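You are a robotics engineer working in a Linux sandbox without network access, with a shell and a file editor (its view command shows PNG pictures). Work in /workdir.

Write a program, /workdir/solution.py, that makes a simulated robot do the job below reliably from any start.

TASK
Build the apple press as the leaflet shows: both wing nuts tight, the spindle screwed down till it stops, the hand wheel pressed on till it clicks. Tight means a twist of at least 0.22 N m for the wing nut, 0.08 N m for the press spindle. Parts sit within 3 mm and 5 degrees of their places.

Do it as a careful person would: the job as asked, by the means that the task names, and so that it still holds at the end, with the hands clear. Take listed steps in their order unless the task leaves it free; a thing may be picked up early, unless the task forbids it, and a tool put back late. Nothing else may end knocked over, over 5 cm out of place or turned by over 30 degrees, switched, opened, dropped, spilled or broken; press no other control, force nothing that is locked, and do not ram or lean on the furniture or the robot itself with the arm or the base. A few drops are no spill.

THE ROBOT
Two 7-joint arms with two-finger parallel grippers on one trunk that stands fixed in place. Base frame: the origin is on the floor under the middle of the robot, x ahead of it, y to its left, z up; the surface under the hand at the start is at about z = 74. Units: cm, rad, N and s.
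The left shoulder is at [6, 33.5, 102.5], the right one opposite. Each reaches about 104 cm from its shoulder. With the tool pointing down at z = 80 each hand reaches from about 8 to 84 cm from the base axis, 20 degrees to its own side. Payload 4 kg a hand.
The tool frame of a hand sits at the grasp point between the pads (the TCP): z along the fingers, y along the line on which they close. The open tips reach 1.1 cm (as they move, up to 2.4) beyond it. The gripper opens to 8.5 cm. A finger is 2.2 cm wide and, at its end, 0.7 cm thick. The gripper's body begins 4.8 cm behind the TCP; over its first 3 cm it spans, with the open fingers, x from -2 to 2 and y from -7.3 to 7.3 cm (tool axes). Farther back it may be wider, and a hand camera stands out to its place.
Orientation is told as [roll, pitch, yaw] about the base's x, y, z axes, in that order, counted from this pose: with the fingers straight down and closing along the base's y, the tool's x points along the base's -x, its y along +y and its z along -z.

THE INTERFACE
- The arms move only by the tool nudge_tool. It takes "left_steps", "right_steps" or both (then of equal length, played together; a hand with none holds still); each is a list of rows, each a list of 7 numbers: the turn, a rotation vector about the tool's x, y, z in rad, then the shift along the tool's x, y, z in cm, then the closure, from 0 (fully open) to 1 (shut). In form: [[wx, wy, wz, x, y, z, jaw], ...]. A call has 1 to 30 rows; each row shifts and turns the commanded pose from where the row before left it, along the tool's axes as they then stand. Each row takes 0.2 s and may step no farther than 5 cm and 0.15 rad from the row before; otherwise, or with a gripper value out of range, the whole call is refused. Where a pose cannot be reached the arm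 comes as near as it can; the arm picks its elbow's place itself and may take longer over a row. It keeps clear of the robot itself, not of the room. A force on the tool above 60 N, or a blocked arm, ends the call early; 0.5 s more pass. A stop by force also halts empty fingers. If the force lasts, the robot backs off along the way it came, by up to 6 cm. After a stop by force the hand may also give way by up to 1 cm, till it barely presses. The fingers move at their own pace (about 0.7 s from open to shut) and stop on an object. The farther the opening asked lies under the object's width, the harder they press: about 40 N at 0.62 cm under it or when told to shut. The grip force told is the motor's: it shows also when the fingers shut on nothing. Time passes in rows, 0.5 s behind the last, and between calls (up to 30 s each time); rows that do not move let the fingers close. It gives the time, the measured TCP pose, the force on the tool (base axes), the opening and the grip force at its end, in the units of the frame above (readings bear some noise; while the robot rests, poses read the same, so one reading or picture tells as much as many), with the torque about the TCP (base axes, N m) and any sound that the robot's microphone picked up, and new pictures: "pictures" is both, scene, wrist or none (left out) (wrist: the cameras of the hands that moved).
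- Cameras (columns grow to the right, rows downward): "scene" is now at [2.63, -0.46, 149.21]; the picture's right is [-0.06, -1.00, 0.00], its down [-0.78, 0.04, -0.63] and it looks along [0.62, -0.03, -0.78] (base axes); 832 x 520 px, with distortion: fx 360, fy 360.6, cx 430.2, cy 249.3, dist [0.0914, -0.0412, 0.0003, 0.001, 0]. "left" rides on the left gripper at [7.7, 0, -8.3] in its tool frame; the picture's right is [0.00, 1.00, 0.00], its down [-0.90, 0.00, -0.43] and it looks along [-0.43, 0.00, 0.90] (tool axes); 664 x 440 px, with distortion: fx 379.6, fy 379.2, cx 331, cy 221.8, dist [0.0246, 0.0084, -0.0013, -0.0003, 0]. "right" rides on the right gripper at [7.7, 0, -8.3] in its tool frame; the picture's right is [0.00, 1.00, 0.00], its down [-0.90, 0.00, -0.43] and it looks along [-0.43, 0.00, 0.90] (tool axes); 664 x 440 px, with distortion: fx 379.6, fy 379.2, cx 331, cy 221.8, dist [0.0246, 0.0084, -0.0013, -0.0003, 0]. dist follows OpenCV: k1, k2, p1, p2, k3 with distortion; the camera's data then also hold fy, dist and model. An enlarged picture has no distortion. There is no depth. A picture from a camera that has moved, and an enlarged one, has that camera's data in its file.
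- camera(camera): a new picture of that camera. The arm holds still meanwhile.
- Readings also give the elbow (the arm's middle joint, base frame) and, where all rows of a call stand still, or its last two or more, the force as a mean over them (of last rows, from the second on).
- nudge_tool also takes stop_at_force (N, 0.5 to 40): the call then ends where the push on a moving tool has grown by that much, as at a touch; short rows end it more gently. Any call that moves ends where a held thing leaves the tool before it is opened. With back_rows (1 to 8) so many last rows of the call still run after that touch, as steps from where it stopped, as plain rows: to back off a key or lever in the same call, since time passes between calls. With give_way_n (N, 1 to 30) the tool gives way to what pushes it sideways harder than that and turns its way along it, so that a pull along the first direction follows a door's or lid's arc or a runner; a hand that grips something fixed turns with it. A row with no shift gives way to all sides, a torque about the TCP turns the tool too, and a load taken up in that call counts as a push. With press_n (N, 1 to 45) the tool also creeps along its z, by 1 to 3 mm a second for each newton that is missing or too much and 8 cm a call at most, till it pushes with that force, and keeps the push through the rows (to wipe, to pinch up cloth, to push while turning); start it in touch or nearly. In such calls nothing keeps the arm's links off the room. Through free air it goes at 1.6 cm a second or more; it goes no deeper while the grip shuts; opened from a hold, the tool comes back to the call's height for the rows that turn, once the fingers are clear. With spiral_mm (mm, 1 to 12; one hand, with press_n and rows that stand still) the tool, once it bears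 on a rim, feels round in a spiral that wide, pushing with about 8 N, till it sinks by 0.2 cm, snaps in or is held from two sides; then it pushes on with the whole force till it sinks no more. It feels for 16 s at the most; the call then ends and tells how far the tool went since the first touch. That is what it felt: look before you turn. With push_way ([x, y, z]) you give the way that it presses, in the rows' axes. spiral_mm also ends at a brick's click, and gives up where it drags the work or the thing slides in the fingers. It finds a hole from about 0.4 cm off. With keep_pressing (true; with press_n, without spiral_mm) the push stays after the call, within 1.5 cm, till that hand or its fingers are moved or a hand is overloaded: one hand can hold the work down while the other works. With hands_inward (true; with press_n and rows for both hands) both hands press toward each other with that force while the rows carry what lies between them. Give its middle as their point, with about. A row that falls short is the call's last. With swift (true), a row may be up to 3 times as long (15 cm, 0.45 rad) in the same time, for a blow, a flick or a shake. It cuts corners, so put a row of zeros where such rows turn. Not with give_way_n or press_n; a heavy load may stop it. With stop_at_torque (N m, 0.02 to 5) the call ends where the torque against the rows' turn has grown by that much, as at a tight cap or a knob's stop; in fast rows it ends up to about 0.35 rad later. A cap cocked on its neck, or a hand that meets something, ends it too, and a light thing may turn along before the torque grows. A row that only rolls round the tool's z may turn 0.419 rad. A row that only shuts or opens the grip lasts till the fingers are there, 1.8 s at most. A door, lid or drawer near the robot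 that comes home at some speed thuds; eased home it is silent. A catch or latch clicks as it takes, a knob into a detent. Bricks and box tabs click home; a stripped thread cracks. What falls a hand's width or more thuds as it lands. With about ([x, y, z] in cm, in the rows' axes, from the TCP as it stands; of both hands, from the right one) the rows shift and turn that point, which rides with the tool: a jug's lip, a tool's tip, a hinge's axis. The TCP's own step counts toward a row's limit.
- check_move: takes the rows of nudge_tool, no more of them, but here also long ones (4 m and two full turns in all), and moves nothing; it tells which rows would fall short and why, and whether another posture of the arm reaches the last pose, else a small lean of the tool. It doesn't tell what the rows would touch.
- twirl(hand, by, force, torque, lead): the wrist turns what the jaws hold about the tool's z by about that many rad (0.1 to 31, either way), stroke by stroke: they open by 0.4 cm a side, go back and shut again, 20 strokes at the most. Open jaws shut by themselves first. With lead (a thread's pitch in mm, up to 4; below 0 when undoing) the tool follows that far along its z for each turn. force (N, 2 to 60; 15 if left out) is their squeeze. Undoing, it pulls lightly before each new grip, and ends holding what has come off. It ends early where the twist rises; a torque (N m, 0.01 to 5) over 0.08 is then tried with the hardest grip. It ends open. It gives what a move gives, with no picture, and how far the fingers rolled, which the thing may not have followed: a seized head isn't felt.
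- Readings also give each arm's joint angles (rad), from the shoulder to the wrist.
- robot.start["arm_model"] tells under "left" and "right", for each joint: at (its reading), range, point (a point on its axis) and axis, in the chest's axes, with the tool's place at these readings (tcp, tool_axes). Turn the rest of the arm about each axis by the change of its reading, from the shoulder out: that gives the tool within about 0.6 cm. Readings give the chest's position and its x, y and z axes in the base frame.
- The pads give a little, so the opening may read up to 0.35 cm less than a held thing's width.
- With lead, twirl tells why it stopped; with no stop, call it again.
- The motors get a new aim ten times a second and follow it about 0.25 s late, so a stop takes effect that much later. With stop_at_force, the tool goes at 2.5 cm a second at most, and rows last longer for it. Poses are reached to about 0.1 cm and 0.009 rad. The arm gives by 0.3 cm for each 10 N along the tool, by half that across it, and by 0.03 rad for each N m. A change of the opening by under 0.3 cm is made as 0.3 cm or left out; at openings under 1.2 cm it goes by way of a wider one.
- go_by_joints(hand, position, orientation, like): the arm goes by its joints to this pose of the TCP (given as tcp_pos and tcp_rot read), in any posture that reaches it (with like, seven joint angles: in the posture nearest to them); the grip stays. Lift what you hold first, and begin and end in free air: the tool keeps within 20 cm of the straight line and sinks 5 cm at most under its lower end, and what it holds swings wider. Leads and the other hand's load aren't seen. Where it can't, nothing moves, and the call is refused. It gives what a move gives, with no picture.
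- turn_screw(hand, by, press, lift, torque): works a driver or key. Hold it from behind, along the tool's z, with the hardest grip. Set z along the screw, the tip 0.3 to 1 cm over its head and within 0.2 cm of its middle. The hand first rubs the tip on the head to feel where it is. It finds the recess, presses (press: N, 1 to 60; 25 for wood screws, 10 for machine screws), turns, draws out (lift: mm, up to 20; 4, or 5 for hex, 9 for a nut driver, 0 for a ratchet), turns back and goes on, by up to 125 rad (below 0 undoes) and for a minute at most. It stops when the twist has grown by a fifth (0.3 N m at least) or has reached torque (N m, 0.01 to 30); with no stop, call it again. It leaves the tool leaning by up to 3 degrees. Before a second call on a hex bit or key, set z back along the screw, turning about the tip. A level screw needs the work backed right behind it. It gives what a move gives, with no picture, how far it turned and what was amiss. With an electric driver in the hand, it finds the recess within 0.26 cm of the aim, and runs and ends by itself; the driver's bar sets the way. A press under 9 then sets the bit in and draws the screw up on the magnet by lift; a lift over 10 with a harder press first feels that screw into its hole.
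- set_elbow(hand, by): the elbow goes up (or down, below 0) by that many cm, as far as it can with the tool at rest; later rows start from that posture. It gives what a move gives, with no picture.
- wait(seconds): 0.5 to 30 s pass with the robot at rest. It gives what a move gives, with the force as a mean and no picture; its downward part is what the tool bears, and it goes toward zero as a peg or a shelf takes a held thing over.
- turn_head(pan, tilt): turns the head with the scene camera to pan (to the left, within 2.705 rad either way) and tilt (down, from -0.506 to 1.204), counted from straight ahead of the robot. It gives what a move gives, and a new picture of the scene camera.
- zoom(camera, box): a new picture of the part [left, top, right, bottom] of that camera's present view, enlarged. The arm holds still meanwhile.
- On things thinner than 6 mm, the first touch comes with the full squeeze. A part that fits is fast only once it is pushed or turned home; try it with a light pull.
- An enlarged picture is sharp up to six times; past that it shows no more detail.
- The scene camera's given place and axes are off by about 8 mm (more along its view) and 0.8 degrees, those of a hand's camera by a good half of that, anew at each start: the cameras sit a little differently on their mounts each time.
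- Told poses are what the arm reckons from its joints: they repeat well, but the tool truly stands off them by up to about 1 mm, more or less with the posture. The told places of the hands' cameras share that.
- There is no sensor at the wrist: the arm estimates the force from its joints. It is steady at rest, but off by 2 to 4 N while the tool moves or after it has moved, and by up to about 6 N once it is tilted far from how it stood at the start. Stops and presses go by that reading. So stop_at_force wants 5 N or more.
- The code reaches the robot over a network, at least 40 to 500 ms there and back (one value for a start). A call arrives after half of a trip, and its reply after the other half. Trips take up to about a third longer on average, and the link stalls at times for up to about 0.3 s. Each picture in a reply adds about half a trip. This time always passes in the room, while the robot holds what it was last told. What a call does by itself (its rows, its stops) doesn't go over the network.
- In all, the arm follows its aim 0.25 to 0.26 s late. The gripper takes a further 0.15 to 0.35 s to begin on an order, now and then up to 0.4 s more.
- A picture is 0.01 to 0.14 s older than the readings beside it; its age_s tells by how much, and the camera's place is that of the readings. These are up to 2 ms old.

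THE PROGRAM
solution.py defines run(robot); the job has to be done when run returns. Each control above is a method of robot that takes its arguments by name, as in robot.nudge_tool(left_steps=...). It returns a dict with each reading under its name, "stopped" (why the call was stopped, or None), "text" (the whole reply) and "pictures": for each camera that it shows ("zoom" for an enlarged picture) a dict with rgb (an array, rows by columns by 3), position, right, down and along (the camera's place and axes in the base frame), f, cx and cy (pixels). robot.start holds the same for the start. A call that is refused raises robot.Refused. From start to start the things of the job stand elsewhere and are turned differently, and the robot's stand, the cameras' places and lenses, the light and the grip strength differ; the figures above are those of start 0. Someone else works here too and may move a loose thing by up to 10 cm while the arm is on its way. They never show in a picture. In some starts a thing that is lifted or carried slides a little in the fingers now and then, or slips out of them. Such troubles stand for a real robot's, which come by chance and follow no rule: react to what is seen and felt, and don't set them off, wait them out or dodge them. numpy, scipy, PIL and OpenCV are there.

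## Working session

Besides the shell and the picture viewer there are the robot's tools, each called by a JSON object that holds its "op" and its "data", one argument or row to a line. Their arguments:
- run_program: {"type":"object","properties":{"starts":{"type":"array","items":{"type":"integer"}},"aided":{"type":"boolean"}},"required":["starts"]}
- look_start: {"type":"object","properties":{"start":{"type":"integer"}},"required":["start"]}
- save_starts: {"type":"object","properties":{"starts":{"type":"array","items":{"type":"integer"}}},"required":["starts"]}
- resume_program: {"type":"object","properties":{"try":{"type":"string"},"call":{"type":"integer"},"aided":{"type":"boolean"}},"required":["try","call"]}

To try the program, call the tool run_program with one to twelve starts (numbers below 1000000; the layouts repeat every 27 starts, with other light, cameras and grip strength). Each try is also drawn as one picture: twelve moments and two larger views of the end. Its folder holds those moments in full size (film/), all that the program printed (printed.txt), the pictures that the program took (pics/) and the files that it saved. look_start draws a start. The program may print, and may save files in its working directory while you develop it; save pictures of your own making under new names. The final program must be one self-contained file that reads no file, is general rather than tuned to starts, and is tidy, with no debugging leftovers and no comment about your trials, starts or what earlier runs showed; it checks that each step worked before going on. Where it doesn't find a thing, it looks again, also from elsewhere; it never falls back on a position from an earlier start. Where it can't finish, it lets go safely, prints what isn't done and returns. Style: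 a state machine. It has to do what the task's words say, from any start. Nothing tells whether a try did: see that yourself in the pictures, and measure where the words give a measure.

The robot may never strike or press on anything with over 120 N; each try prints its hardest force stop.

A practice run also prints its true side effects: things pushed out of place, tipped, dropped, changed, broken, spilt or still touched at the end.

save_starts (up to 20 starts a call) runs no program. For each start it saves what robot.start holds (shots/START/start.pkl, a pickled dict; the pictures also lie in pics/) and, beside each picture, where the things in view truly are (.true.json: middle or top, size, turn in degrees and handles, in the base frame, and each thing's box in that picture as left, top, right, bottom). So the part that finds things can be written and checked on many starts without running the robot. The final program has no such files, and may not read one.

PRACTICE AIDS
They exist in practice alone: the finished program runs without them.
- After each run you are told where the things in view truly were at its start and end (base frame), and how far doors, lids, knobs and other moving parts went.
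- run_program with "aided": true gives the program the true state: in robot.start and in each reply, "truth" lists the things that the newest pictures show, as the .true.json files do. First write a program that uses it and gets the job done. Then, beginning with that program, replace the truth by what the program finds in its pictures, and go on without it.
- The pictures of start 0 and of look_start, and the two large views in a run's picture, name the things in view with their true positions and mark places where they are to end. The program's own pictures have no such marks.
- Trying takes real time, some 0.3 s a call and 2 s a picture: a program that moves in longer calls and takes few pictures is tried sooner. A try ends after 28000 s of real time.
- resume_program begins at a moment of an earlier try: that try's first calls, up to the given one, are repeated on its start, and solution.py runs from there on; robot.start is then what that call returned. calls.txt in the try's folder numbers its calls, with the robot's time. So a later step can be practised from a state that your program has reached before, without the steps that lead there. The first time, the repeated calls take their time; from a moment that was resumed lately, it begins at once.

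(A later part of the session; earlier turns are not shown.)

```bash
cd /workdir && cat src/75_bench.py src/50_hand.py
```

```text
# ------------------------------------------------------------------------------ the bench

CRUISE = TABLE + 11.0
SURVEY_SPOTS = ((52, 48), (78, 48), (78, 13), (52, 13))
STAND_OFFS = ((9, 0), (6, 3), (3, 5), (14, 0), (6, 0), (3, 2), (3, 0))
LEVELS = (0.0, 2.2, DECK, DECK + GRATE)
SPANS = (0.4, 0.25, 0.15, 0.1)
Berth = namedtuple('Berth', 'pose carrier rise', defaults=[None, LIFT])


def spreads(shifts, turns, axes=np.eye(4)):
    """Freedoms along and about the given axes; those with no spread are left out."""
    directions = axes[:3, :3].T
    freedoms = np.r_[np.c_[directions, 0 * directions], np.c_[0 * directions, directions]] * np.c_[[*shifts, *turns]]
    return freedoms[np.r_[shifts, turns] > 0]


def pivoted(freedoms, pose, point):
    """The freedoms of a pose, with the turns made about a point in place of its origin."""
    return np.c_[freedoms[:, :3] + np.cross(freedoms[:, 3:], pose[:3, 3] - point), freedoms[:, 3:]]


class Bench:
    """What stands on the table, and the ways of the hands among it."""

    def __init__(self, robot):
        self.hands = [Hand(robot, side) for side in ('left', 'right')]
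        self.things, self.hull, self.pose = [], None, np.eye(4)

    def named(self, name):
        return [thing for thing in self.things if thing.name == name]

    def solids(self, but=None):
        return [solid for thing in self.things if not but or but not in (thing, thing.carrier)
                for solid in thing.solids()]

    def obstacles(self, but=None):
        return Obstacles(self.solids(but))

    # moving

    def clearance(self, hand, poses, ends, obstacles):
        """The least share that the poses have of the room they should have, which shrinks near the ends."""
        least, gap = 1.0, max(hand.gap, hand.opening)
        if hand.strain(poses).max() == np.inf:
            return -1.0
        for pose in poses:
            wanted = min(1.5, 0.1 + 0.2 * min(distance(pose, end) for end in ends))
            room = hand.room(pose, gap, obstacles, wanted)
            if hand.load:
                room = obstacles.room(apply(pose @ hand.in_hand, hand.load.shape.skin), 0.0, room)
            least = min(least, room / wanted)
            if least < 0:
                break
        return least

    def exits(self, hand, pose, sidesteps, ends, obstacles):
        """Ways from a pose up to where the hand can travel: their clearances, lengths and corners."""
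        found, firsts = [], [pose, backed(pose, 7), *[shift(step) @ pose for step in sidesteps]]
        for first, extra in itertools.product(firsts, (0, 5, 10, 16)):
            low = first[2, 3] - 3.0
            if hand.load:
                low = min(low, apply(first @ hand.in_hand, hand.load.shape.skin)[:, 2].min())
            rise = max(0.0, CRUISE - low) + extra
            corners = [pose] + [first] * (first is not pose) + [hand.raised(first, rise)] * bool(rise)
            poses = [step for a, b in zip(corners, corners[1:]) for step in line(a, b, 1.0)]
            clear = self.clearance(hand, poses, ends, obstacles) if poses else 1.0
            if clear > 0:
                found.append((clear, len(poses), corners))
        return found

    def route(self, hand, target):
        """Stretches of poses that lead clear of everything to the target, or None."""
        obstacles, ends = self.obstacles(hand.load), (hand.aim, target)
        if distance(*ends) < 12 and self.clearance(hand, line(*ends, 1.0), ends, obstacles) >= 0.7:
            return [line(*ends, 2.0)]
        best, stretches = 0.0, None
        for sidesteps in ([], [length * heading(angle) + 0.3 * Z for length in (2, 5) for angle in fan(8)]):
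            pairs = itertools.product(*[self.exits(hand, end, sidesteps, ends, obstacles) for end in ends])
            for (clear_up, _, up), (clear_down, _, down) in sorted(pairs, key=lambda pair: pair[0][1] + pair[1][1]):
                if min(clear_up, clear_down) <= best + 0.1 * bool(stretches):
                    continue
                across = hand.arc(up[-1], down[-1])
                halves = [blend(a, b, 0.5) for a, b in zip([up[-1], *across], across)]
                clear = min(clear_up, clear_down, self.clearance(hand, across + halves, ends, obstacles))
                if clear > best:
                    best, stretches = clear, [*[line(a, b, 2.0) for a, b in zip(up, up[1:])], across,
                                              *[line(a, b, 2.0) for a, b in zip(down[::-1], down[-2::-1])]]
            if best > 0.5:
                break
        return stretches

    def vantage(self, hand, tool):
        """A pose with room round it, from which the hand's camera sees what lies in the grasp at tool."""
        obstacles, poses = self.obstacles(), [lifted(backed(tool, back), up) for back, up in STAND_OFFS]
        return max((pose for pose in poses if hand.strain(pose)[0] < np.inf),
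                   key=lambda pose: hand.room(pose, hand.opening, obstacles, 0.8), default=backed(tool, BACK_OFF))

    def go(self, hand, target):
        stretches = self.route(hand, target)
        if stretches is None:
            raise Trouble(f'the {hand.side} hand has no free way')
        for poses in stretches:
            if not hand.follow(poses):
                raise Trouble(f'the {hand.side} hand was stopped on its way')

    def park(self, hand):
        """Takes a hand up and aside, where its arm can also get back into an easy posture."""
        try:
            if distance(hand.aim, hand.parking()) > 3:
                self.go(hand, hand.parking())
        except Trouble:
            hand.slide(hand.raised(hand.aim, max(TABLE + 38 - hand.aim[2, 3], 0)), 0.5, stop_at_force=15)
        if hand.pose[2, 3] < TABLE + 32:
            raise Trouble(f'the {hand.side} hand is stuck')
        if hand.drift() > 0.4 or distance(hand.aim, hand.parking()) > 3:
            hand.swing(hand.parking())

    def send(self, hand, target):
        """Moves one hand, once the other is out of its way."""
        self.park(self.hands[hand is self.hands[0]])
        if hand.drift() > 1.0:
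            self.park(hand)
        self.go(hand, target)

    # looking

    def overlook(self, hand, spots, target=None):
        """Pictures from as near above the spots as the hand can get, straight down or towards a target."""
        views = []
        hand.opening = FULL_GAP
        for spot in np.c_[spots, np.full(len(spots), TABLE)]:
            for back, up in itertools.product((0, 8, 16, 24), (42, 48)):
                eye = spot + up * Z - back * unit((spot - hand.shoulder) * (1, 1, 0))
                pose = hand.looking(eye, spot if target is None else target)
                if (hand.strain(pose)[0] < np.inf and hand.room(pose, FULL_GAP, self.obstacles()) >= 2
                        and self.route(hand, pose)):
                    self.send(hand, pose)
                    views.append(hand.view())
                    break
        return views

    def survey(self, stray):
        """Pictures of the whole table, from places that stray this far from the usual ones."""
        views = []
        for hand in self.hands:
            own = self.overlook(hand, [(x + stray, hand.sign * (y + stray)) for x, y in SURVEY_SPOTS])
            if own and hand.ground is None:
                hand.ground = np.median([view.ground for view in own], 0)
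            for view in own:
                view.adapt(hand.ground)
            views += own
        if not views:
            raise Trouble('the table cannot be looked over')
        return views

    def vacant(self, pose, kind, but):
        return all(kind.shape.apart(pose, other.pose) > 1.2 for other in self.named(kind.name) if other is not but)

    def find(self, chart, kind, but=None):
        """The pose at which the chart best shows a thing of a kind on the table, clear of the known things."""
        shape = FULL_RACK if kind.name == 'rack' and not but else kind.shape
        sightings, obstacles = [(view, shape) for view in chart.views], Obstacles(self.solids(but), 0.0)

        def possible(pose, slack):
            skin = apply(pose, kind.shape.skin)
            return (obstacles.room(skin, 0.0) > -slack and hidden(obstacles.solids, skin, SKY).mean() < 0.5
                    and self.vacant(pose, kind, but))

        found = [(score, pose) for score, pose in chart.search(shape, kind.rests[0], 8)
                 if score > kind.score and possible(pose, 0.8)]
        best, least = None, 1.0
        for score, pose in found[:4]:
            match = fit(sightings, pose, spreads((0.3, 0.3, 0), (0, 0, 0.1)), SPANS, self.near(pose, but))
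            merit = match.support + 0.7 * score / kind.score
            if merit > least and possible(match.pose, 0.25):
                best, least = match.pose, merit
        return best

    def hunt(self, chart, thing, seats):
        """The berth of a part that may have fallen: in one of the seats, lying flat, or leaning on something."""
        kind, shape, rest, obstacles = thing.kind, thing.shape, thing.kind.rests[0], self.obstacles(thing)
        known = [other for other in self.things if other is not thing and not other.lost]
        clues = Clues(chart, shape, known, np.r_[thing.skin().mean(0)[:2], TABLE + 4])
        askew = clues.search()
        lying = [pose for level in LEVELS
                 for _, pose in chart.search(shape, Rest(lifted(rest.pose, level), rest.yaws), 3)]
        guesses = ([(seat, 0.015, 0.5) for seat in seats] + [(Berth(pose), 0.08, 0.0) for pose in askew]
                   + [(Berth(pose), 0.015, 0.2) for pose in lying + [levelled(kind, pose) for pose in askew]])
        sightings, fields = [(view, shape) for view in chart.views], clues.fields(0.05)
        best, least = None, 1.45
        for berth, tilt, favour in guesses:
            freedoms = spreads((0.2, 0.2, 0.05 + 3 * tilt), (tilt, tilt, 0.03 if berth.carrier else 0.1))
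            match = fit(sightings, berth.pose, freedoms, SPANS, self.near(berth.pose, thing))
            merit = (favour + match.support * min(1, match.count / 120) + clues.scores(match.pose[None], fields)[0]
                     - 0.3 * sum(shape.apart(match.pose, decoy) < 1.2 for decoy in thing.decoys))
            if (merit > least and match.support > 0.42 and self.vacant(match.pose, kind, thing)
                    and obstacles.room(apply(match.pose, shape.skin), 0.0) < 0.6):
                best, least = berth if berth.carrier else Berth(match.pose), merit
        return best

    def refind(self, chart, thing, seats):
        """Brings a lost thing up to date, if the chart shows it where it was or somewhere else."""
        turns = fan(4, pi) if thing.step and thing.name == 'nut' else (0.0,)
        match = self.best_match(chart.views, thing, spreads((0.3, 0.3, 0.05), (0, 0, 0.08)), turns)
        if match.support > 0.55 and match.count > 40 and (thing.step or not thing.kind.grips):
            pose = match.pose
        elif not thing.kind.grips:
            pose = self.find(chart, thing.kind, thing)
        else:
            berth = self.hunt(chart, thing, seats)
            pose = berth and berth.pose
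            if thing.step and (thing.shape.apart(pose, thing.pose) < 1.5 if berth else match.support > 0.25):
                pose = thing.pose
            elif berth:
                pose = thing.settle(*berth)
        if pose is not None:
            self.relocate(thing, pose @ inverse(thing.pose))
            thing.lost = False

    def near(self, pose, but):
        return [solid for other in self.things if other is not but and distance(other.pose, pose) < 30
                for solid in other.solids()]

    def match(self, views, thing, freedoms, pose=None, shape=None):
        """How well, and where, the views show a thing near the pose that it is thought to have."""
        pose = thing.pose if pose is None else pose
        in_the_open = bool(thing.kind.grips) and not thing.carrier and not thing.fallen
        sightings = [(view, shape or thing.shape) for view in views]
        return locate(sightings, pose, freedoms, self.near(pose, thing), in_the_open)

    def gauge(self, views, thing, spread, pose=None):
        """Matches a thing in the press by its top: at like heights, the errors of a camera cancel."""
        freedoms = spreads((spread, spread, 0.1), (0, 0, 0.005 * (len(thing.kind.twins) < 5)))
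        match = self.match(views, thing, freedoms, pose, TOPS.get(thing.name))
        if match.support < 0.25:
            raise Trouble(f'the {thing.name} is no longer in its place', thing)
        return match

    def best_match(self, views, thing, freedoms, turns):
        matches = [self.match(views, thing, freedoms, displace(thing.pose, np.r_[0, 0, 0, Z * by])) for by in turns]
        return max(matches, key=lambda match: match.support)

    def confirm(self, views, thing, freedoms, turns=(0.0,), margin=0.0):
        """The pose of a thing that the views have to show, turned by one of the turns."""
        match = self.best_match(views, thing, freedoms, turns)
        if match.support + 0.15 * match.colour < thing.kind.support + margin:
            raise Trouble(f'the {thing.name} is not seen where it should be', thing)
        thing.seen = True
        return match.pose

    def track(self, views, thing):
        """Shifts a thing, with what it stands in and with, to where the views show it. Tells whether they may."""
        for spread in (0.1, 0.25):
            match = self.match(views, thing, spreads((spread, spread, 0), (0, 0, 0)))
            if match.support > 0.5 and match.count > 200 * spread:
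                self.relocate(thing.carrier or thing, match.pose @ inverse(thing.pose))
                return True
        return match.support > 0.25 or match.count < 60

    def relocate(self, carrier, change):
        """Notes that a thing has moved, with all that stands in it."""
        for thing in self.things:
            if carrier in (thing, thing.carrier):
                thing.pose = change @ thing.pose

    def open_ground(self, thing, rest):
        """The goal of all poses, tilted like rest, where a part would lie well clear of the others."""
        obstacles, places = Obstacles(self.solids(thing), floor=0.0), []
        rest = shift(-apply(rest, thing.shape.middle) * (1, 1, 0)) @ rest
        spots = [(x, y) for x in np.arange(44.0, 93, 4) for y in np.arange(-52.0, 53, 4)
                 if cv2.pointPolygonTest(self.hull, (x, y), True) > 3]
        for spot in sorted(spots, key=lambda spot: hypot(spot[0] - 52, (abs(spot[1]) - 15) / 2)):
            poses = [flat(*spot, 0, yaw) @ rest for yaw in fan(12)]
            places += [pose for pose in poses if obstacles.room(apply(pose, thing.shape.skin), 0.0) >= 1.8]
            if len(places) > 240:
                break
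        return Goal(self, np.reshape(places, (-1, 4, 4)), 1.5, 0.8)


class Hand(Limb):
    """One arm of the robot: its readings, its moves and its camera."""

    def __init__(self, robot, side):
        super().__init__(side, robot.start)
        self.robot, self.side = robot, side
        self.correction, self.mount, self.ground = np.eye(4), CAMERA, None
        self.opening, self.clicked = FULL_GAP, False
        self.load, self.in_hand, self.held_gap = None, np.eye(4), 0.0
        self.read(robot.start)
        self.aim, self.settled = self.pose, 1

    def read(self, reply):
        def value(name):
            return np.array(reply[f'{self.side}_{name}'], float)

        self.pose = frame(Rotation.from_euler('xyz', value('tcp_rot')).as_matrix(), value('tcp_pos')) @ DOWN
        self.gap, self.torque, self.joints = float(value('finger_gap')), value('torque'), value('joint angles')
        self.clicked = self.clicked or any(sound in reply['text'] for sound in ('snap', 'click'))
        if self.load:
            self.load.pose = self.pose @ self.in_hand

    def rows(self, poses):
        """The steps through the poses. The robot rounds them, so each makes up for the one before."""
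        rows, reached = [], self.aim
        for pose in poses:
            step = inverse(reached) @ pose
            turned, shifted = turn_between(np.eye(4), step).round(4), step[:3, 3].round(2)
            rows.append([*turned.tolist(), *shifted.tolist(), 1 - self.opening / FULL_GAP])
            reached = reached @ shift(shifted) @ turn(turned)
        return rows

    def follow(self, poses, **options):
        """Moves through the poses, one to a row. Tells whether it got to the end."""
        for end in range((len(poses) - 1) % 30 + 1, len(poses) + 1, 30):
            part = poses[max(end - 30, 0):end]
            reply = self.robot.nudge_tool(**{f'{self.side}_steps': self.rows(part)}, **options)
            self.read(reply)
            lost = bool(reply['stopped']) or distance(self.pose, part[-1]) > 1.2 or angle(self.pose, part[-1]) > 0.08
            self.settled = 1 if lost or 'press_n' in options else min(self.settled + 1, 4)
            self.aim = blend(part[-1], self.pose, 0 if options and self.settled > 1 else 1 / self.settled)
            if lost:
                return False
        return True

    def slide(self, pose, step=2.0, **options):
        return self.follow(line(self.aim, pose, step, min(0.12, step / 10)), **options)

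    def roll(self, by, step, **options):
        """Turns about the tool's z; forward is the way that tightens."""
        count = max(1, ceil(abs(by) / step))
        return self.follow([self.aim @ turn(Z * by * k / count) for k in range(1, count + 1)], **options)

    def wound(self):
        """How far the last joint is turned forward from its middle."""
        return self.sign * self.joints[6]

    def twist(self):
        """The torque against tightening, read at rest."""
        self.follow([self.aim] * 2)
        return self.torque[2]

    def drift(self):
        """How far the joints have strayed from the easiest posture for the hand's pose."""
        return np.abs(self.joints - self.postures(self.pose)[0][0]).max()

    def swing(self, pose):
        """Goes by the joints, to end in an easy posture."""
        joints = self.postures(pose)[0][0]
        orientation = Rotation.from_matrix((pose @ DOWN)[:3, :3]).as_euler('xyz')
        try:
            self.read(self.robot.go_by_joints(hand=self.side, position=pose[:3, 3].tolist(),
                                              orientation=orientation.tolist(), like=joints.tolist()))
        except self.robot.Refused:
            return False
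        self.aim, self.settled = self.pose, 1
        return distance(self.pose, pose) < 1.0

    def open_to(self, gap):
        self.opening = float(np.clip(gap, 0, FULL_GAP))
        self.follow([self.aim] * 2)

    def holds(self):
        """Tells whether the load is still between the fingers."""
        return bool(self.load) and self.gap > min(self.held_gap - 0.2, self.opening + 0.3)

    def solids(self):
        fingers, links = hand_solids(round(min(max(self.gap - 0.3, 0), FULL_GAP), 1))
        return [solid.moved(self.pose) for solid in fingers + links]

    def photograph(self, points=None):
        """A picture of the hand's camera, enlarged so that it just holds the points, if there are any."""
        if points is not None:
            local = apply(inverse(self.pose @ self.mount), points)
            pixels = np.clip(PICTURE / 2 + 380 * local[:, :2] / np.maximum(local[:, 2:], 1), 0, PICTURE)
            half = PICTURE / 2 * max(1 / 6, ((np.ptp(pixels, axis=0) + 8) / PICTURE).max())
            if half[0] < 0.42 * PICTURE[0]:
                middle = np.clip((pixels.min(0) + pixels.max(0)) / 2, half, PICTURE - half)
                window = np.rint([*(middle - half), *(middle + half)]).astype(int).tolist()
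                return self.robot.zoom(camera=self.side, box=window)['pictures']['zoom']
        return self.robot.camera(camera=self.side)['pictures'][self.side]

    def view(self, points=None):
        return View(self.photograph(points), self.correction, self.solids(), self.ground)

    def calibrate(self):
        """Finds how the camera really sits on the hand, from the fingers at three openings."""
        self.mount, sightings = CAMERA, []
        for gap, strips in reversed(STRIPS.items()):
            self.open_to(gap)
            corners = list(itertools.product((-0.4, 2.8), (-gap / 2 - 2, gap / 2 + 2), (tip(gap) - 4, tip(gap) + 1)))
            sightings.append((View(self.photograph(apply(self.pose, corners)), np.eye(4)), strips))
        self.correction, support = calibrate_camera(sightings, self.pose)
        self.mount = inverse(self.pose) @ sightings[0][0].pose @ self.correction
        return support > 0.45

    def looking(self, eye, target, roll=0.0):
        """The pose that puts the camera at eye, looking at target, on the hand's far side but for roll."""
        along = unit(np.subtract(target, eye))
        right = unit(np.cross(along, heading(roll) + Z * 0.01))
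        return frame(np.c_[right, np.cross(along, right), along], eye) @ inverse(self.mount)

    def parking(self, ahead=62.0):
        spot = np.array([ahead, self.sign * 52, TABLE])
        return self.looking(spot + 48 * Z, spot, self.sign * 0.3)
```

```bash
cd /workdir && cat src/30_vision.py
```

```text
# --------------------------------------------------------------------------------- vision

SKY = np.array([0.0, 0.0, 900.0])


def sample(image, pixels):
    """The image's values at pixels, an array of rows and columns of (u, v)."""
    return cv2.remap(image, np.ascontiguousarray(pixels, np.float32), None, cv2.INTER_LINEAR,
                     borderMode=cv2.BORDER_REPLICATE)


def soften(image, sigma):
    return cv2.GaussianBlur(image, (0, 0), sigma)


def grain(image, known=None):
    """How edges run in an image: cos and sin of twice the normal's angle, near 0 off edges."""
    du, dv = (cv2.Sobel(image, cv2.CV_32F, *order, scale=1 / 8) for order in ((1, 0), (0, 1)))
    uu, vv, uv = (du * du).sum(2), (dv * dv).sum(2), (du * dv).sum(2)
    power = uu + vv
    noise = 5 * np.median(power if known is None else power[known]) + 1.0
    return (np.dstack([uu - vv, 2 * uv]) / (power + noise)[..., None]).astype(np.float32)


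def doubled(normals):
    u, v = normals[..., 0], normals[..., 1]
    return np.stack([u * u - v * v, 2 * u * v], -1)


def tints(image, ground):
    """Maps, from 0 to 1, of how much each pixel looks like each material, beside the table's colour."""
    red, green, blue = np.moveaxis(np.log((image + 6) / (ground + 6)), -1, 0)

    def ramp(value, low, high):
        return np.clip((value - low) / (high - low), 0, 1).astype(np.float32)

    return {'light': ramp(green, -2.0, 2.0),
            'red': ramp(red - green, 0.15, 0.45) * ramp(blue - green, 0.05, 0.3),
            'pale': ramp(blue - red, 0.15, 0.5),
            'cool': ramp(blue - green, 0.1, 0.24),
            'wood': ramp(green - red, 0.08, 0.22) * ramp(green, 0.2, 0.5) * ramp(blue - green, 0.45, 0.25),
            'brass': ramp(green - blue + 1.3 * (green - red), 0.15, 0.42)}


class View:
    """A picture, with the pose of its camera and the solids of the hand that are in its way."""

    def __init__(self, picture, correction, blinds=(), ground=None):
        axes = np.array([picture[key] for key in ('right', 'down', 'along')], float).T
        self.pose = frame(Rotation.from_matrix(axes).as_matrix(), picture['position']) @ correction
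        self.eye = self.pose[:3, 3]
        self.focal = np.array([picture['f'], picture.get('fy', picture['f'])], float)
        self.centre = np.array([picture['cx'], picture['cy']], float)
        self.lens = picture.get('dist', (0, 0, 0, 0, 0))
        self.image = soften(picture['rgb'].astype(np.float32), 0.8)
        self.size = np.array(self.image.shape[1::-1])
        self.blinds = list(blinds)
        self.ground = np.median(self.image[::4, ::4], (0, 1)) if ground is None else ground
        self.grain = grain(self.image)

    def adapt(self, ground):
        """Takes the table's colour from the pixels that are nearly of the colour that it has elsewhere."""
        pixels = self.image[::4, ::4].reshape(-1, 3)
        ratios = np.log((pixels + 6) / (ground + 6))
        alike = (np.abs(ratios - ratios[:, 1:2]).max(1) < 0.1) & (np.abs(ratios[:, 1]) < 0.5)
        self.ground = np.median(pixels[alike], 0) if alike.mean() > 0.05 else ground

    @cached_property
    def tints(self):
        return tints(self.image, self.ground)

    def project(self, points):
        local = (points - self.eye) @ self.pose[:3, :3]
        depth = np.maximum(local[..., 2], 1e-3)
        u, v = np.clip(local[..., 0] / depth, -3, 3), np.clip(local[..., 1] / depth, -3, 3)
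        k1, k2, p1, p2, _ = self.lens
        r2 = np.minimum(u * u + v * v, 1.8)
        bulge = 1 + r2 * (k1 + k2 * r2)
        return self.centre + self.focal * np.stack([u * bulge + 2 * p1 * u * v + p2 * (r2 + 2 * u * u),
                                                    v * bulge + 2 * p2 * u * v + p1 * (r2 + 2 * v * v)], -1)

    def scale(self, point):
        """Pixels to a cm at a point."""
        return self.focal[0] / max(np.linalg.norm(point - self.eye), 1.0)

    def shows(self, points, solids=()):
        pixels = self.project(points)
        mask = ((pixels > 4) & (pixels < self.size - 5)).all(1)
        mask[mask] = ~hidden([*self.blinds, *solids], points[mask], self.eye)
        return mask

    def cover(self, solids, values=itertools.repeat(1.0)):
        """A map of the pixels that the solids cover, each painted with its value, the higher ones last."""
        mask = np.zeros(self.image.shape[:2], np.float32)
        for solid, value in sorted(zip(solids, values), key=lambda pair: pair[0].pose[2, 3]):
            corners = np.rint(self.project(solid.surface(1.0))).astype(np.int32)
            cv2.fillConvexPoly(mask, cv2.convexHull(corners), float(value))
        return mask

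    def outline(self, shape, pose, others):
        """The points of a shape's edges that are in sight, and the edges' normals in the picture."""
        edges = moved(shape.outline(apply(inverse(pose), self.eye)), pose)
        length_seen = np.linalg.norm(np.cross(edges[:, 3:], unit(edges[:, :3] - self.eye)), axis=1)
        edges = edges[np.diff(np.floor(np.cumsum(length_seen ** 1.5)), prepend=0) > 0]
        edges = edges[self.shows(edges[:, :3], [*shape.placed(pose), *others])]
        along = unit(self.project(edges[:, :3] + 0.01 * edges[:, 3:]) - self.project(edges[:, :3]))
        return edges[:, :3], np.c_[-along[:, 1], along[:, 0]]

    def marks(self, shape, pose, others):
        """Yields a weighted map for each of a shape's colours, and the spots of that colour that are in sight."""
        for tint, weight, spots in shape.marks:
            spots = apply(pose, spots)
            spots = spots[self.shows(spots, others)]
            if len(spots):
                yield weight * self.tints[tint], spots

    def nearest_edges(self, pixels, normals, span):
        """How far along their normals the pixels lie from edges, and how clear these are."""
        steps = np.arange(-ceil(span) - 1, ceil(span) + 1.1, 0.5)
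        across = pixels[:, None] + steps[:, None] * normals[:, None]
        along = np.c_[normals[:, 1], -normals[:, 0]][:, None]
        profile = sum(sample(self.image, across + k * along) for k in (-2, -1, 0, 1, 2)) / 5
        slope = np.linalg.norm(profile[:, 2:] - profile[:, :-2], axis=2)
        before, here, after, steps = slope[:, :-2], slope[:, 1:-1], slope[:, 2:], steps[2:-2]
        lined_up = (sample(self.grain, across[:, 2:-2]) * doubled(normals)[:, None]).sum(2)
        clear = ((here >= after) & (here > before)) * np.clip(2 * lined_up - 0.4, 0, 1)
        best = np.arange(len(pixels)), (clear * here ** 0.3 * np.exp(-(steps / span) ** 2)).argmax(1)
        bend = np.minimum(before[best] - 2 * here[best] + after[best], -1e-6)
        return steps[best[1]] + np.clip(0.25 * (before[best] - after[best]) / bend, -0.5, 0.5), clear[best]


def motions(points, pose, freedoms):
    """How the points move with each freedom, a twist about the pose's origin."""
    return freedoms[:, None, :3] + np.cross(freedoms[:, None, 3:], points - pose[:3, 3])


def scan(sightings, pose, freedoms, counts, blur, others=(), reach=1.0, tinted=False):
    """Yields amounts of the freedoms, best match first, from a grid with counts steps to either side."""
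    cells = np.array(list(itertools.product(*[np.arange(-count, count + 1) for count in counts])))
    grid = reach * cells / np.maximum(counts, 1)
    scores = -0.01 * (grid ** 2).sum(1)

    def spread(view, points):
        return view.project(points + np.tensordot(grid, motions(points, pose, freedoms), 1))

    for view, shape in sightings:
        points, normals = view.outline(shape, pose, others)
        if len(points) < 5:
            continue
        every = ceil(len(points) / 250)
        sigma = max(0.6, blur * view.scale(points.mean(0)))
        field = soften(view.grain, sigma) * sqrt(1 + sigma * sigma / 2)
        scores += (sample(field, spread(view, points[::every])) * doubled(normals[::every])).sum(2).mean(1)
        for values, spots in view.marks(shape, pose, others) if tinted else ():
            scores += sample(values, spread(view, spots)).mean(1)
    while scores.max() > -np.inf:
        best = scores.argmax()
        yield grid[best]
        scores[np.abs(cells - cells[best]).max(1) <= 1] = -np.inf


Match = namedtuple('Match', 'pose support count oddness colour', defaults=[0.0])


def fit(sightings, pose, freedoms, spans, others=(), start=0.0):
    """Draws a pose onto the edges found within spans of it; a freedom's length is its spread."""
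    amounts, agree = np.zeros(len(freedoms)) + start, np.zeros(0)
    for span in spans:
        guess = displace(pose, amounts @ freedoms)
        slopes, misses, weights = [], [], []
        for view, shape in sightings:
            points, normals = view.outline(shape, guess, others)
            if len(points) < 5:
                continue
            pixels, scale = view.project(points), view.scale(points.mean(0))
            offsets, clear = view.nearest_edges(pixels, normals, max(1.5, span * scale))
            spread = max(0.5, 0.35 * span * scale)
            nudged = view.project(points + 0.01 * motions(points, guess, freedoms))
            slopes.append(((nudged - pixels) * normals).sum(2).T / (0.01 * spread))
            misses.append(offsets / spread)
            weights.append(clear)
        if not slopes:
            return Match(pose, 0.0, 0, 0.0)
        slopes, misses, weights = np.vstack(slopes), np.concatenate(misses), np.concatenate(weights)
        step = np.zeros(len(freedoms))
        for _ in range(6):
            trust = 0.3 * weights / (1 + (misses - slopes @ step) ** 2)
            step = np.linalg.solve(slopes.T * trust @ slopes + np.eye(len(step)),
                                   slopes.T * trust @ misses - amounts)
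        amounts += step
        agree = weights * (np.abs(misses - slopes @ step) < 2)
    return Match(displace(pose, amounts @ freedoms), float(agree.mean()), len(agree), float(amounts @ amounts))


def coloured(match, sightings, others):
    """The match, with how well the colours round it suit the shape."""
    colour = sum(sample(values, view.project(spots)[None]).mean()
                 for view, shape in sightings for values, spots in view.marks(shape, match.pose, others))
    return match._replace(colour=float(colour) / len(sightings))


def locate(sightings, pose, freedoms, others=(), tinted=False):
    """The best match within some three spreads of a pose. Colours help to tell a thing from its shadow."""
    travel = 3 * np.linalg.norm(motions(apply(pose, sightings[0][1].skin), pose, freedoms), axis=2).max(1)
    step = 0.1
    while np.prod(2 * np.floor(travel / step) + 1) > 6000:
        step *= 1.15
    starts = scan(sightings, pose, freedoms, np.floor(travel / step), 0.5 * step, others, 3.0, tinted)
    matches = [fit(sightings, pose, freedoms, (1.2 * step, 0.12, 0.08, 0.05, 0.04), others, start)
               for start in itertools.islice(starts, 5)]
    return max((coloured(match, sightings, others) if tinted else match for match in matches),
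               key=lambda match: match.support + 0.3 * match.colour - 0.005 * match.oddness)


class Chart:
    """Pictures laid out as maps of a stretch of the table, level by level, to search in."""

    def __init__(self, views, low, high, cell):
        self.views, self.low, self.cell = views, np.array(low, float), cell
        xs, ys = (np.arange(low[k], high[k] + cell, cell) for k in (0, 1))
        self.grid = np.stack(np.meshgrid(xs, ys), -1)
        self.levels = {}

    def level(self, z):
        if z not in self.levels:
            points = np.dstack([self.grid, np.full(self.grid.shape[:2], z)])
            maps, total = {}, np.full(self.grid.shape[:2], 0.05, np.float32)
            for view in self.views:
                coarse = points[::4, ::4]
                shown = view.shows(coarse.reshape(-1, 3)).reshape(coarse.shape[:2]).astype(np.uint8)
                shown = cv2.resize(cv2.erode(shown, None), total.shape[::-1]) > 0
                if shown.sum() < 100:
                    continue
                sigma = max(0.3, 0.35 * self.cell * view.scale(points[shown].mean(0)))
                image = sample(soften(view.image, sigma), view.project(points))
                weight = (shown * unit(view.eye - points)[..., 2] ** 4).astype(np.float32)
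                cosine, sine = cv2.split(soften(grain(image, shown), 0.7))
                for name, values in {'cos': cosine, 'sin': sine, **tints(image, view.ground)}.items():
                    maps[name] = maps.get(name, 0) + weight * values
                total += weight
            self.levels[z] = {name: values / total for name, values in maps.items()}
        return self.levels[z]

    @staticmethod
    def terms(shape, pose):
        """The maps, cells and weights whose sum tells how well the shape fits at a place."""
        edges = moved(shape.outline(apply(inverse(pose), SKY)), pose)
        edges = edges[(np.abs(edges[:, 5]) < 0.9) & ~hidden(shape.placed(pose), edges[:, :3], SKY)]
        edges = edges[::ceil(len(edges) / 160)]
        weights = -doubled(unit(edges[:, 3:5])) / len(edges)
        terms = [('cos', edges[:, :3], weights[:, 0]), ('sin', edges[:, :3], weights[:, 1])]
        return terms + [(tint, apply(pose, spots), np.full(len(spots), weight / len(spots)))
                        for tint, weight, spots in shape.marks]

    def search(self, shape, rest, count):
        """The best few poses of a shape that rests in this way."""
        rows, columns = self.grid.shape[:2]
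        best, best_yaw = np.full((rows, columns), -9.0, np.float32), np.zeros((rows, columns))
        for yaw in rest.yaws:
            score = np.zeros((rows, columns), np.float32)
            for name, points, weights in self.terms(shape, turn(Z * yaw) @ rest.pose):
                cells = np.rint(points[:, :2] / self.cell).astype(int)
                for (u, v), z, weight in zip(cells.tolist(), points[:, 2].tolist(), weights.tolist()):
                    values = self.level(round(z * 2) / 2).get(name)
                    if values is not None and abs(u) < columns and abs(v) < rows:
                        score[max(-v, 0):rows - max(v, 0), max(-u, 0):columns - max(u, 0)] += \
                            weight * values[max(v, 0):rows + min(v, 0), max(u, 0):columns + min(u, 0)]
            best_yaw[score > best] = yaw
            best = np.maximum(best, score)
        found = []
        for _ in range(count):
            v, u = np.unravel_index(best.argmax(), best.shape)
            found.append((float(best[v, u]), flat(*self.grid[v, u], 0, best_yaw[v, u]) @ rest.pose))
            cv2.circle(best, (int(u), int(v)), round(1.5 / self.cell), -9.0, -1)
        return found


class Clues:
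    """The colour and the edges in a chart's pictures that the known things do not account for."""
    LOOKS = unit(np.random.default_rng(1).normal(size=(300, 3)))
    ROOM = (150, 300, 60)

    def __init__(self, chart, shape, things, near):
        self.chart, self.shape, self.near, self.random = chart, shape, near, np.random.default_rng(0)
        self.spots, self.middle = self.random.choice(shape.skin, 48), shape.middle
        self.outlines = np.array([self.outline(40 * look) for look in self.LOOKS])
        solids = [solid for thing in things for solid in thing.solids()]
        alike = [thing.shape.tint == shape.tint or not thing.kind.grips for thing in things for _ in thing.solids()]
        self.maps, self.taken = [], self.voxels(solids)
        for view in chart.views:
            alien = view.tints['cool'] if shape.tint in ('wood', 'brass') else 1 - view.tints['cool']
            tint = view.tints[shape.tint] * np.minimum(2 - 2 * alien, 1)
            strange = view.grain * cv2.dilate(1 - alien, None, iterations=2)[..., None]
            for thing in things:
                for pixel in view.project(view.outline(thing.shape, thing.pose, solids)[0]):
                    cv2.circle(strange, np.rint(pixel).astype(int).tolist(), 3, (0, 0), -1)
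            colour = tint * (1 - cv2.dilate(view.cover(solids, alike), None, iterations=4))
            colour -= (1 - tint) * (0.4 + 0.6 * alien) * (1 - 0.7 * view.cover(solids))
            self.maps.append(np.dstack([colour, strange]) * (1 - view.cover(view.blinds))[..., None])

    def cells(self, points):
        return np.clip(np.rint(2 * (points - (*self.chart.low, TABLE))).astype(int), 0, np.array(self.ROOM) - 1)

    def voxels(self, solids):
        """Which cells of half a cm lie well inside the solids."""
        taken = np.zeros(self.ROOM, bool)
        for solid in solids:
            reach = np.abs(solid.pose[:3, :3]) @ solid.half
            low, high = (self.cells(solid.pose[:3, 3] + side * reach) for side in (-1, 1))
            cells = np.mgrid[tuple(map(slice, low, high + 1))].reshape(3, -1)
            taken[tuple(cells)] |= solid.distances(cells.T / 2 + (*self.chart.low, TABLE)) < -0.2
        return taken

    def outline(self, eye):
        edges = self.shape.outline(eye)
        weights = np.linalg.norm(np.cross(edges[:, 3:], unit(eye)), axis=1) ** 2
        weights *= 1.001 - hidden(self.shape.solids, edges[:, :3], eye)
        return edges[np.searchsorted(np.cumsum(weights), (np.arange(48) + 0.5) * weights.sum() / 48)]

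    def fields(self, blur):
        fields = []
        for view, values in zip(self.chart.views, self.maps):
            sigma = max(0.6, blur * view.focal[0] / (view.eye[2] - TABLE))
            values = soften(values, sigma) * np.float32([1, *[sqrt(1 + sigma * sigma / 2)] * 2])
            fields.append((view, np.pad(values[1:-1, 1:-1], ((1, 1), (1, 1), (0, 0)))))
        return fields

    def scores(self, poses, fields):
        """How much of the colour and of the edges each pose would account for, less what of it is buried."""
        rotations, positions = poses[:, :3, :3].transpose(0, 2, 1), poses[:, None, :3, 3]
        spots, total, sight = self.spots @ rotations + positions, 0.0, 1.0
        for view, field in fields:
            edges = self.outlines[(((view.eye - positions) @ poses[:, :3, :3])[:, 0] @ self.LOOKS.T).argmax(1)]
            points = edges[..., :3] @ rotations + positions
            pixels = view.project(points)
            along = unit(view.project(points + 0.1 * edges[..., 3:] @ rotations) - pixels)
            total += sample(field, view.project(spots))[..., 0].mean(1)
            total -= 2 * (sample(field, pixels)[..., 1:] * doubled(along)).sum(2).mean(1)
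            sight += ((pixels > 0) & (pixels < view.size)).all(2).mean(1)
        buried = self.taken[tuple(np.moveaxis(self.cells(spots), -1, 0))].mean(1)
        nearness = np.exp(-((spots.mean(1) - self.near)[:, :2] ** 2).sum(1) / 12 ** 2)
        return total / sight - 2 * np.maximum(buried - 0.1, 0) + 0.4 * nearness

    def above_table(self, rotations, middles):
        poses = np.tile(np.eye(4), (len(middles), 1, 1))
        poses[:, :3, :3], poses[:, :3, 3] = rotations, middles - rotations @ self.middle
        poses[:, 2, 3] = np.maximum(poses[:, 2, 3], TABLE - (rotations[:, 2] @ self.shape.skin.T).min(1))
        return poses

    def seeds(self, count):
        """Poses turned at random, round a point and at the places which show the shape's colour."""
        grid = self.chart.grid[::2, ::2]
        places = np.vstack([np.dstack([grid, np.full(grid.shape[:2], TABLE + z)]) for z in np.arange(0.7, 14, 1.3)])
        heat = sum(np.maximum(sample(field, view.project(places))[..., 0], -0.3) for view, field in self.fields(0.15))
        hot = places.reshape(-1, 3)[np.argsort(-heat.ravel())[:1500]]
        points = np.r_[self.random.choice(hot, count), self.near + self.random.normal(size=(count, 3)) * 3.5]
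        rotations = Rotation.random(2 * count, random_state=self.random).as_matrix()
        offsets = self.middle - self.random.choice(self.shape.skin, 2 * count)
        return self.above_table(rotations, points + (rotations @ offsets[..., None])[..., 0])

    def search(self):
        """The best few poses, bred from the seeds in smaller and smaller steps."""
        size, poses = np.ptp(self.shape.skin, axis=0).max(), self.seeds(10000)
        scores = self.scores(poses, self.fields(0.3))
        for count, step in ((300, 1.0), (150, 0.6), (70, 0.35), (30, 0.2), (12, 0.12)):
            poses, fields = poses[np.argsort(-scores)], self.fields(0.3 * step)
            cells = np.c_[(poses[:, :3, :3] @ self.middle + poses[:, :3, 3]) / 2, 2 * poses[:, :3, 2]].round()
            poses = poses[np.sort(np.unique(cells, axis=0, return_index=True)[1])[:count]]
            for _ in range(5):
                brood = np.repeat(poses, 20, 0)
                steps = step * self.random.normal(size=(len(brood), 6)) * (self.random.random((len(brood), 6)) < 0.6)
                steps[::20] = 0
                brood = self.above_table(Rotation.from_rotvec(steps[:, 3:] * 3 / size).as_matrix() @ brood[:, :3, :3],
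                                         brood[:, :3, :3] @ self.middle + brood[:, :3, 3] + steps[:, :3])
                rivals = self.scores(brood, fields).reshape(-1, 20)
                poses, scores = brood[20 * np.arange(len(poses)) + rivals.argmax(1)], rivals.max(1)
        return poses
```

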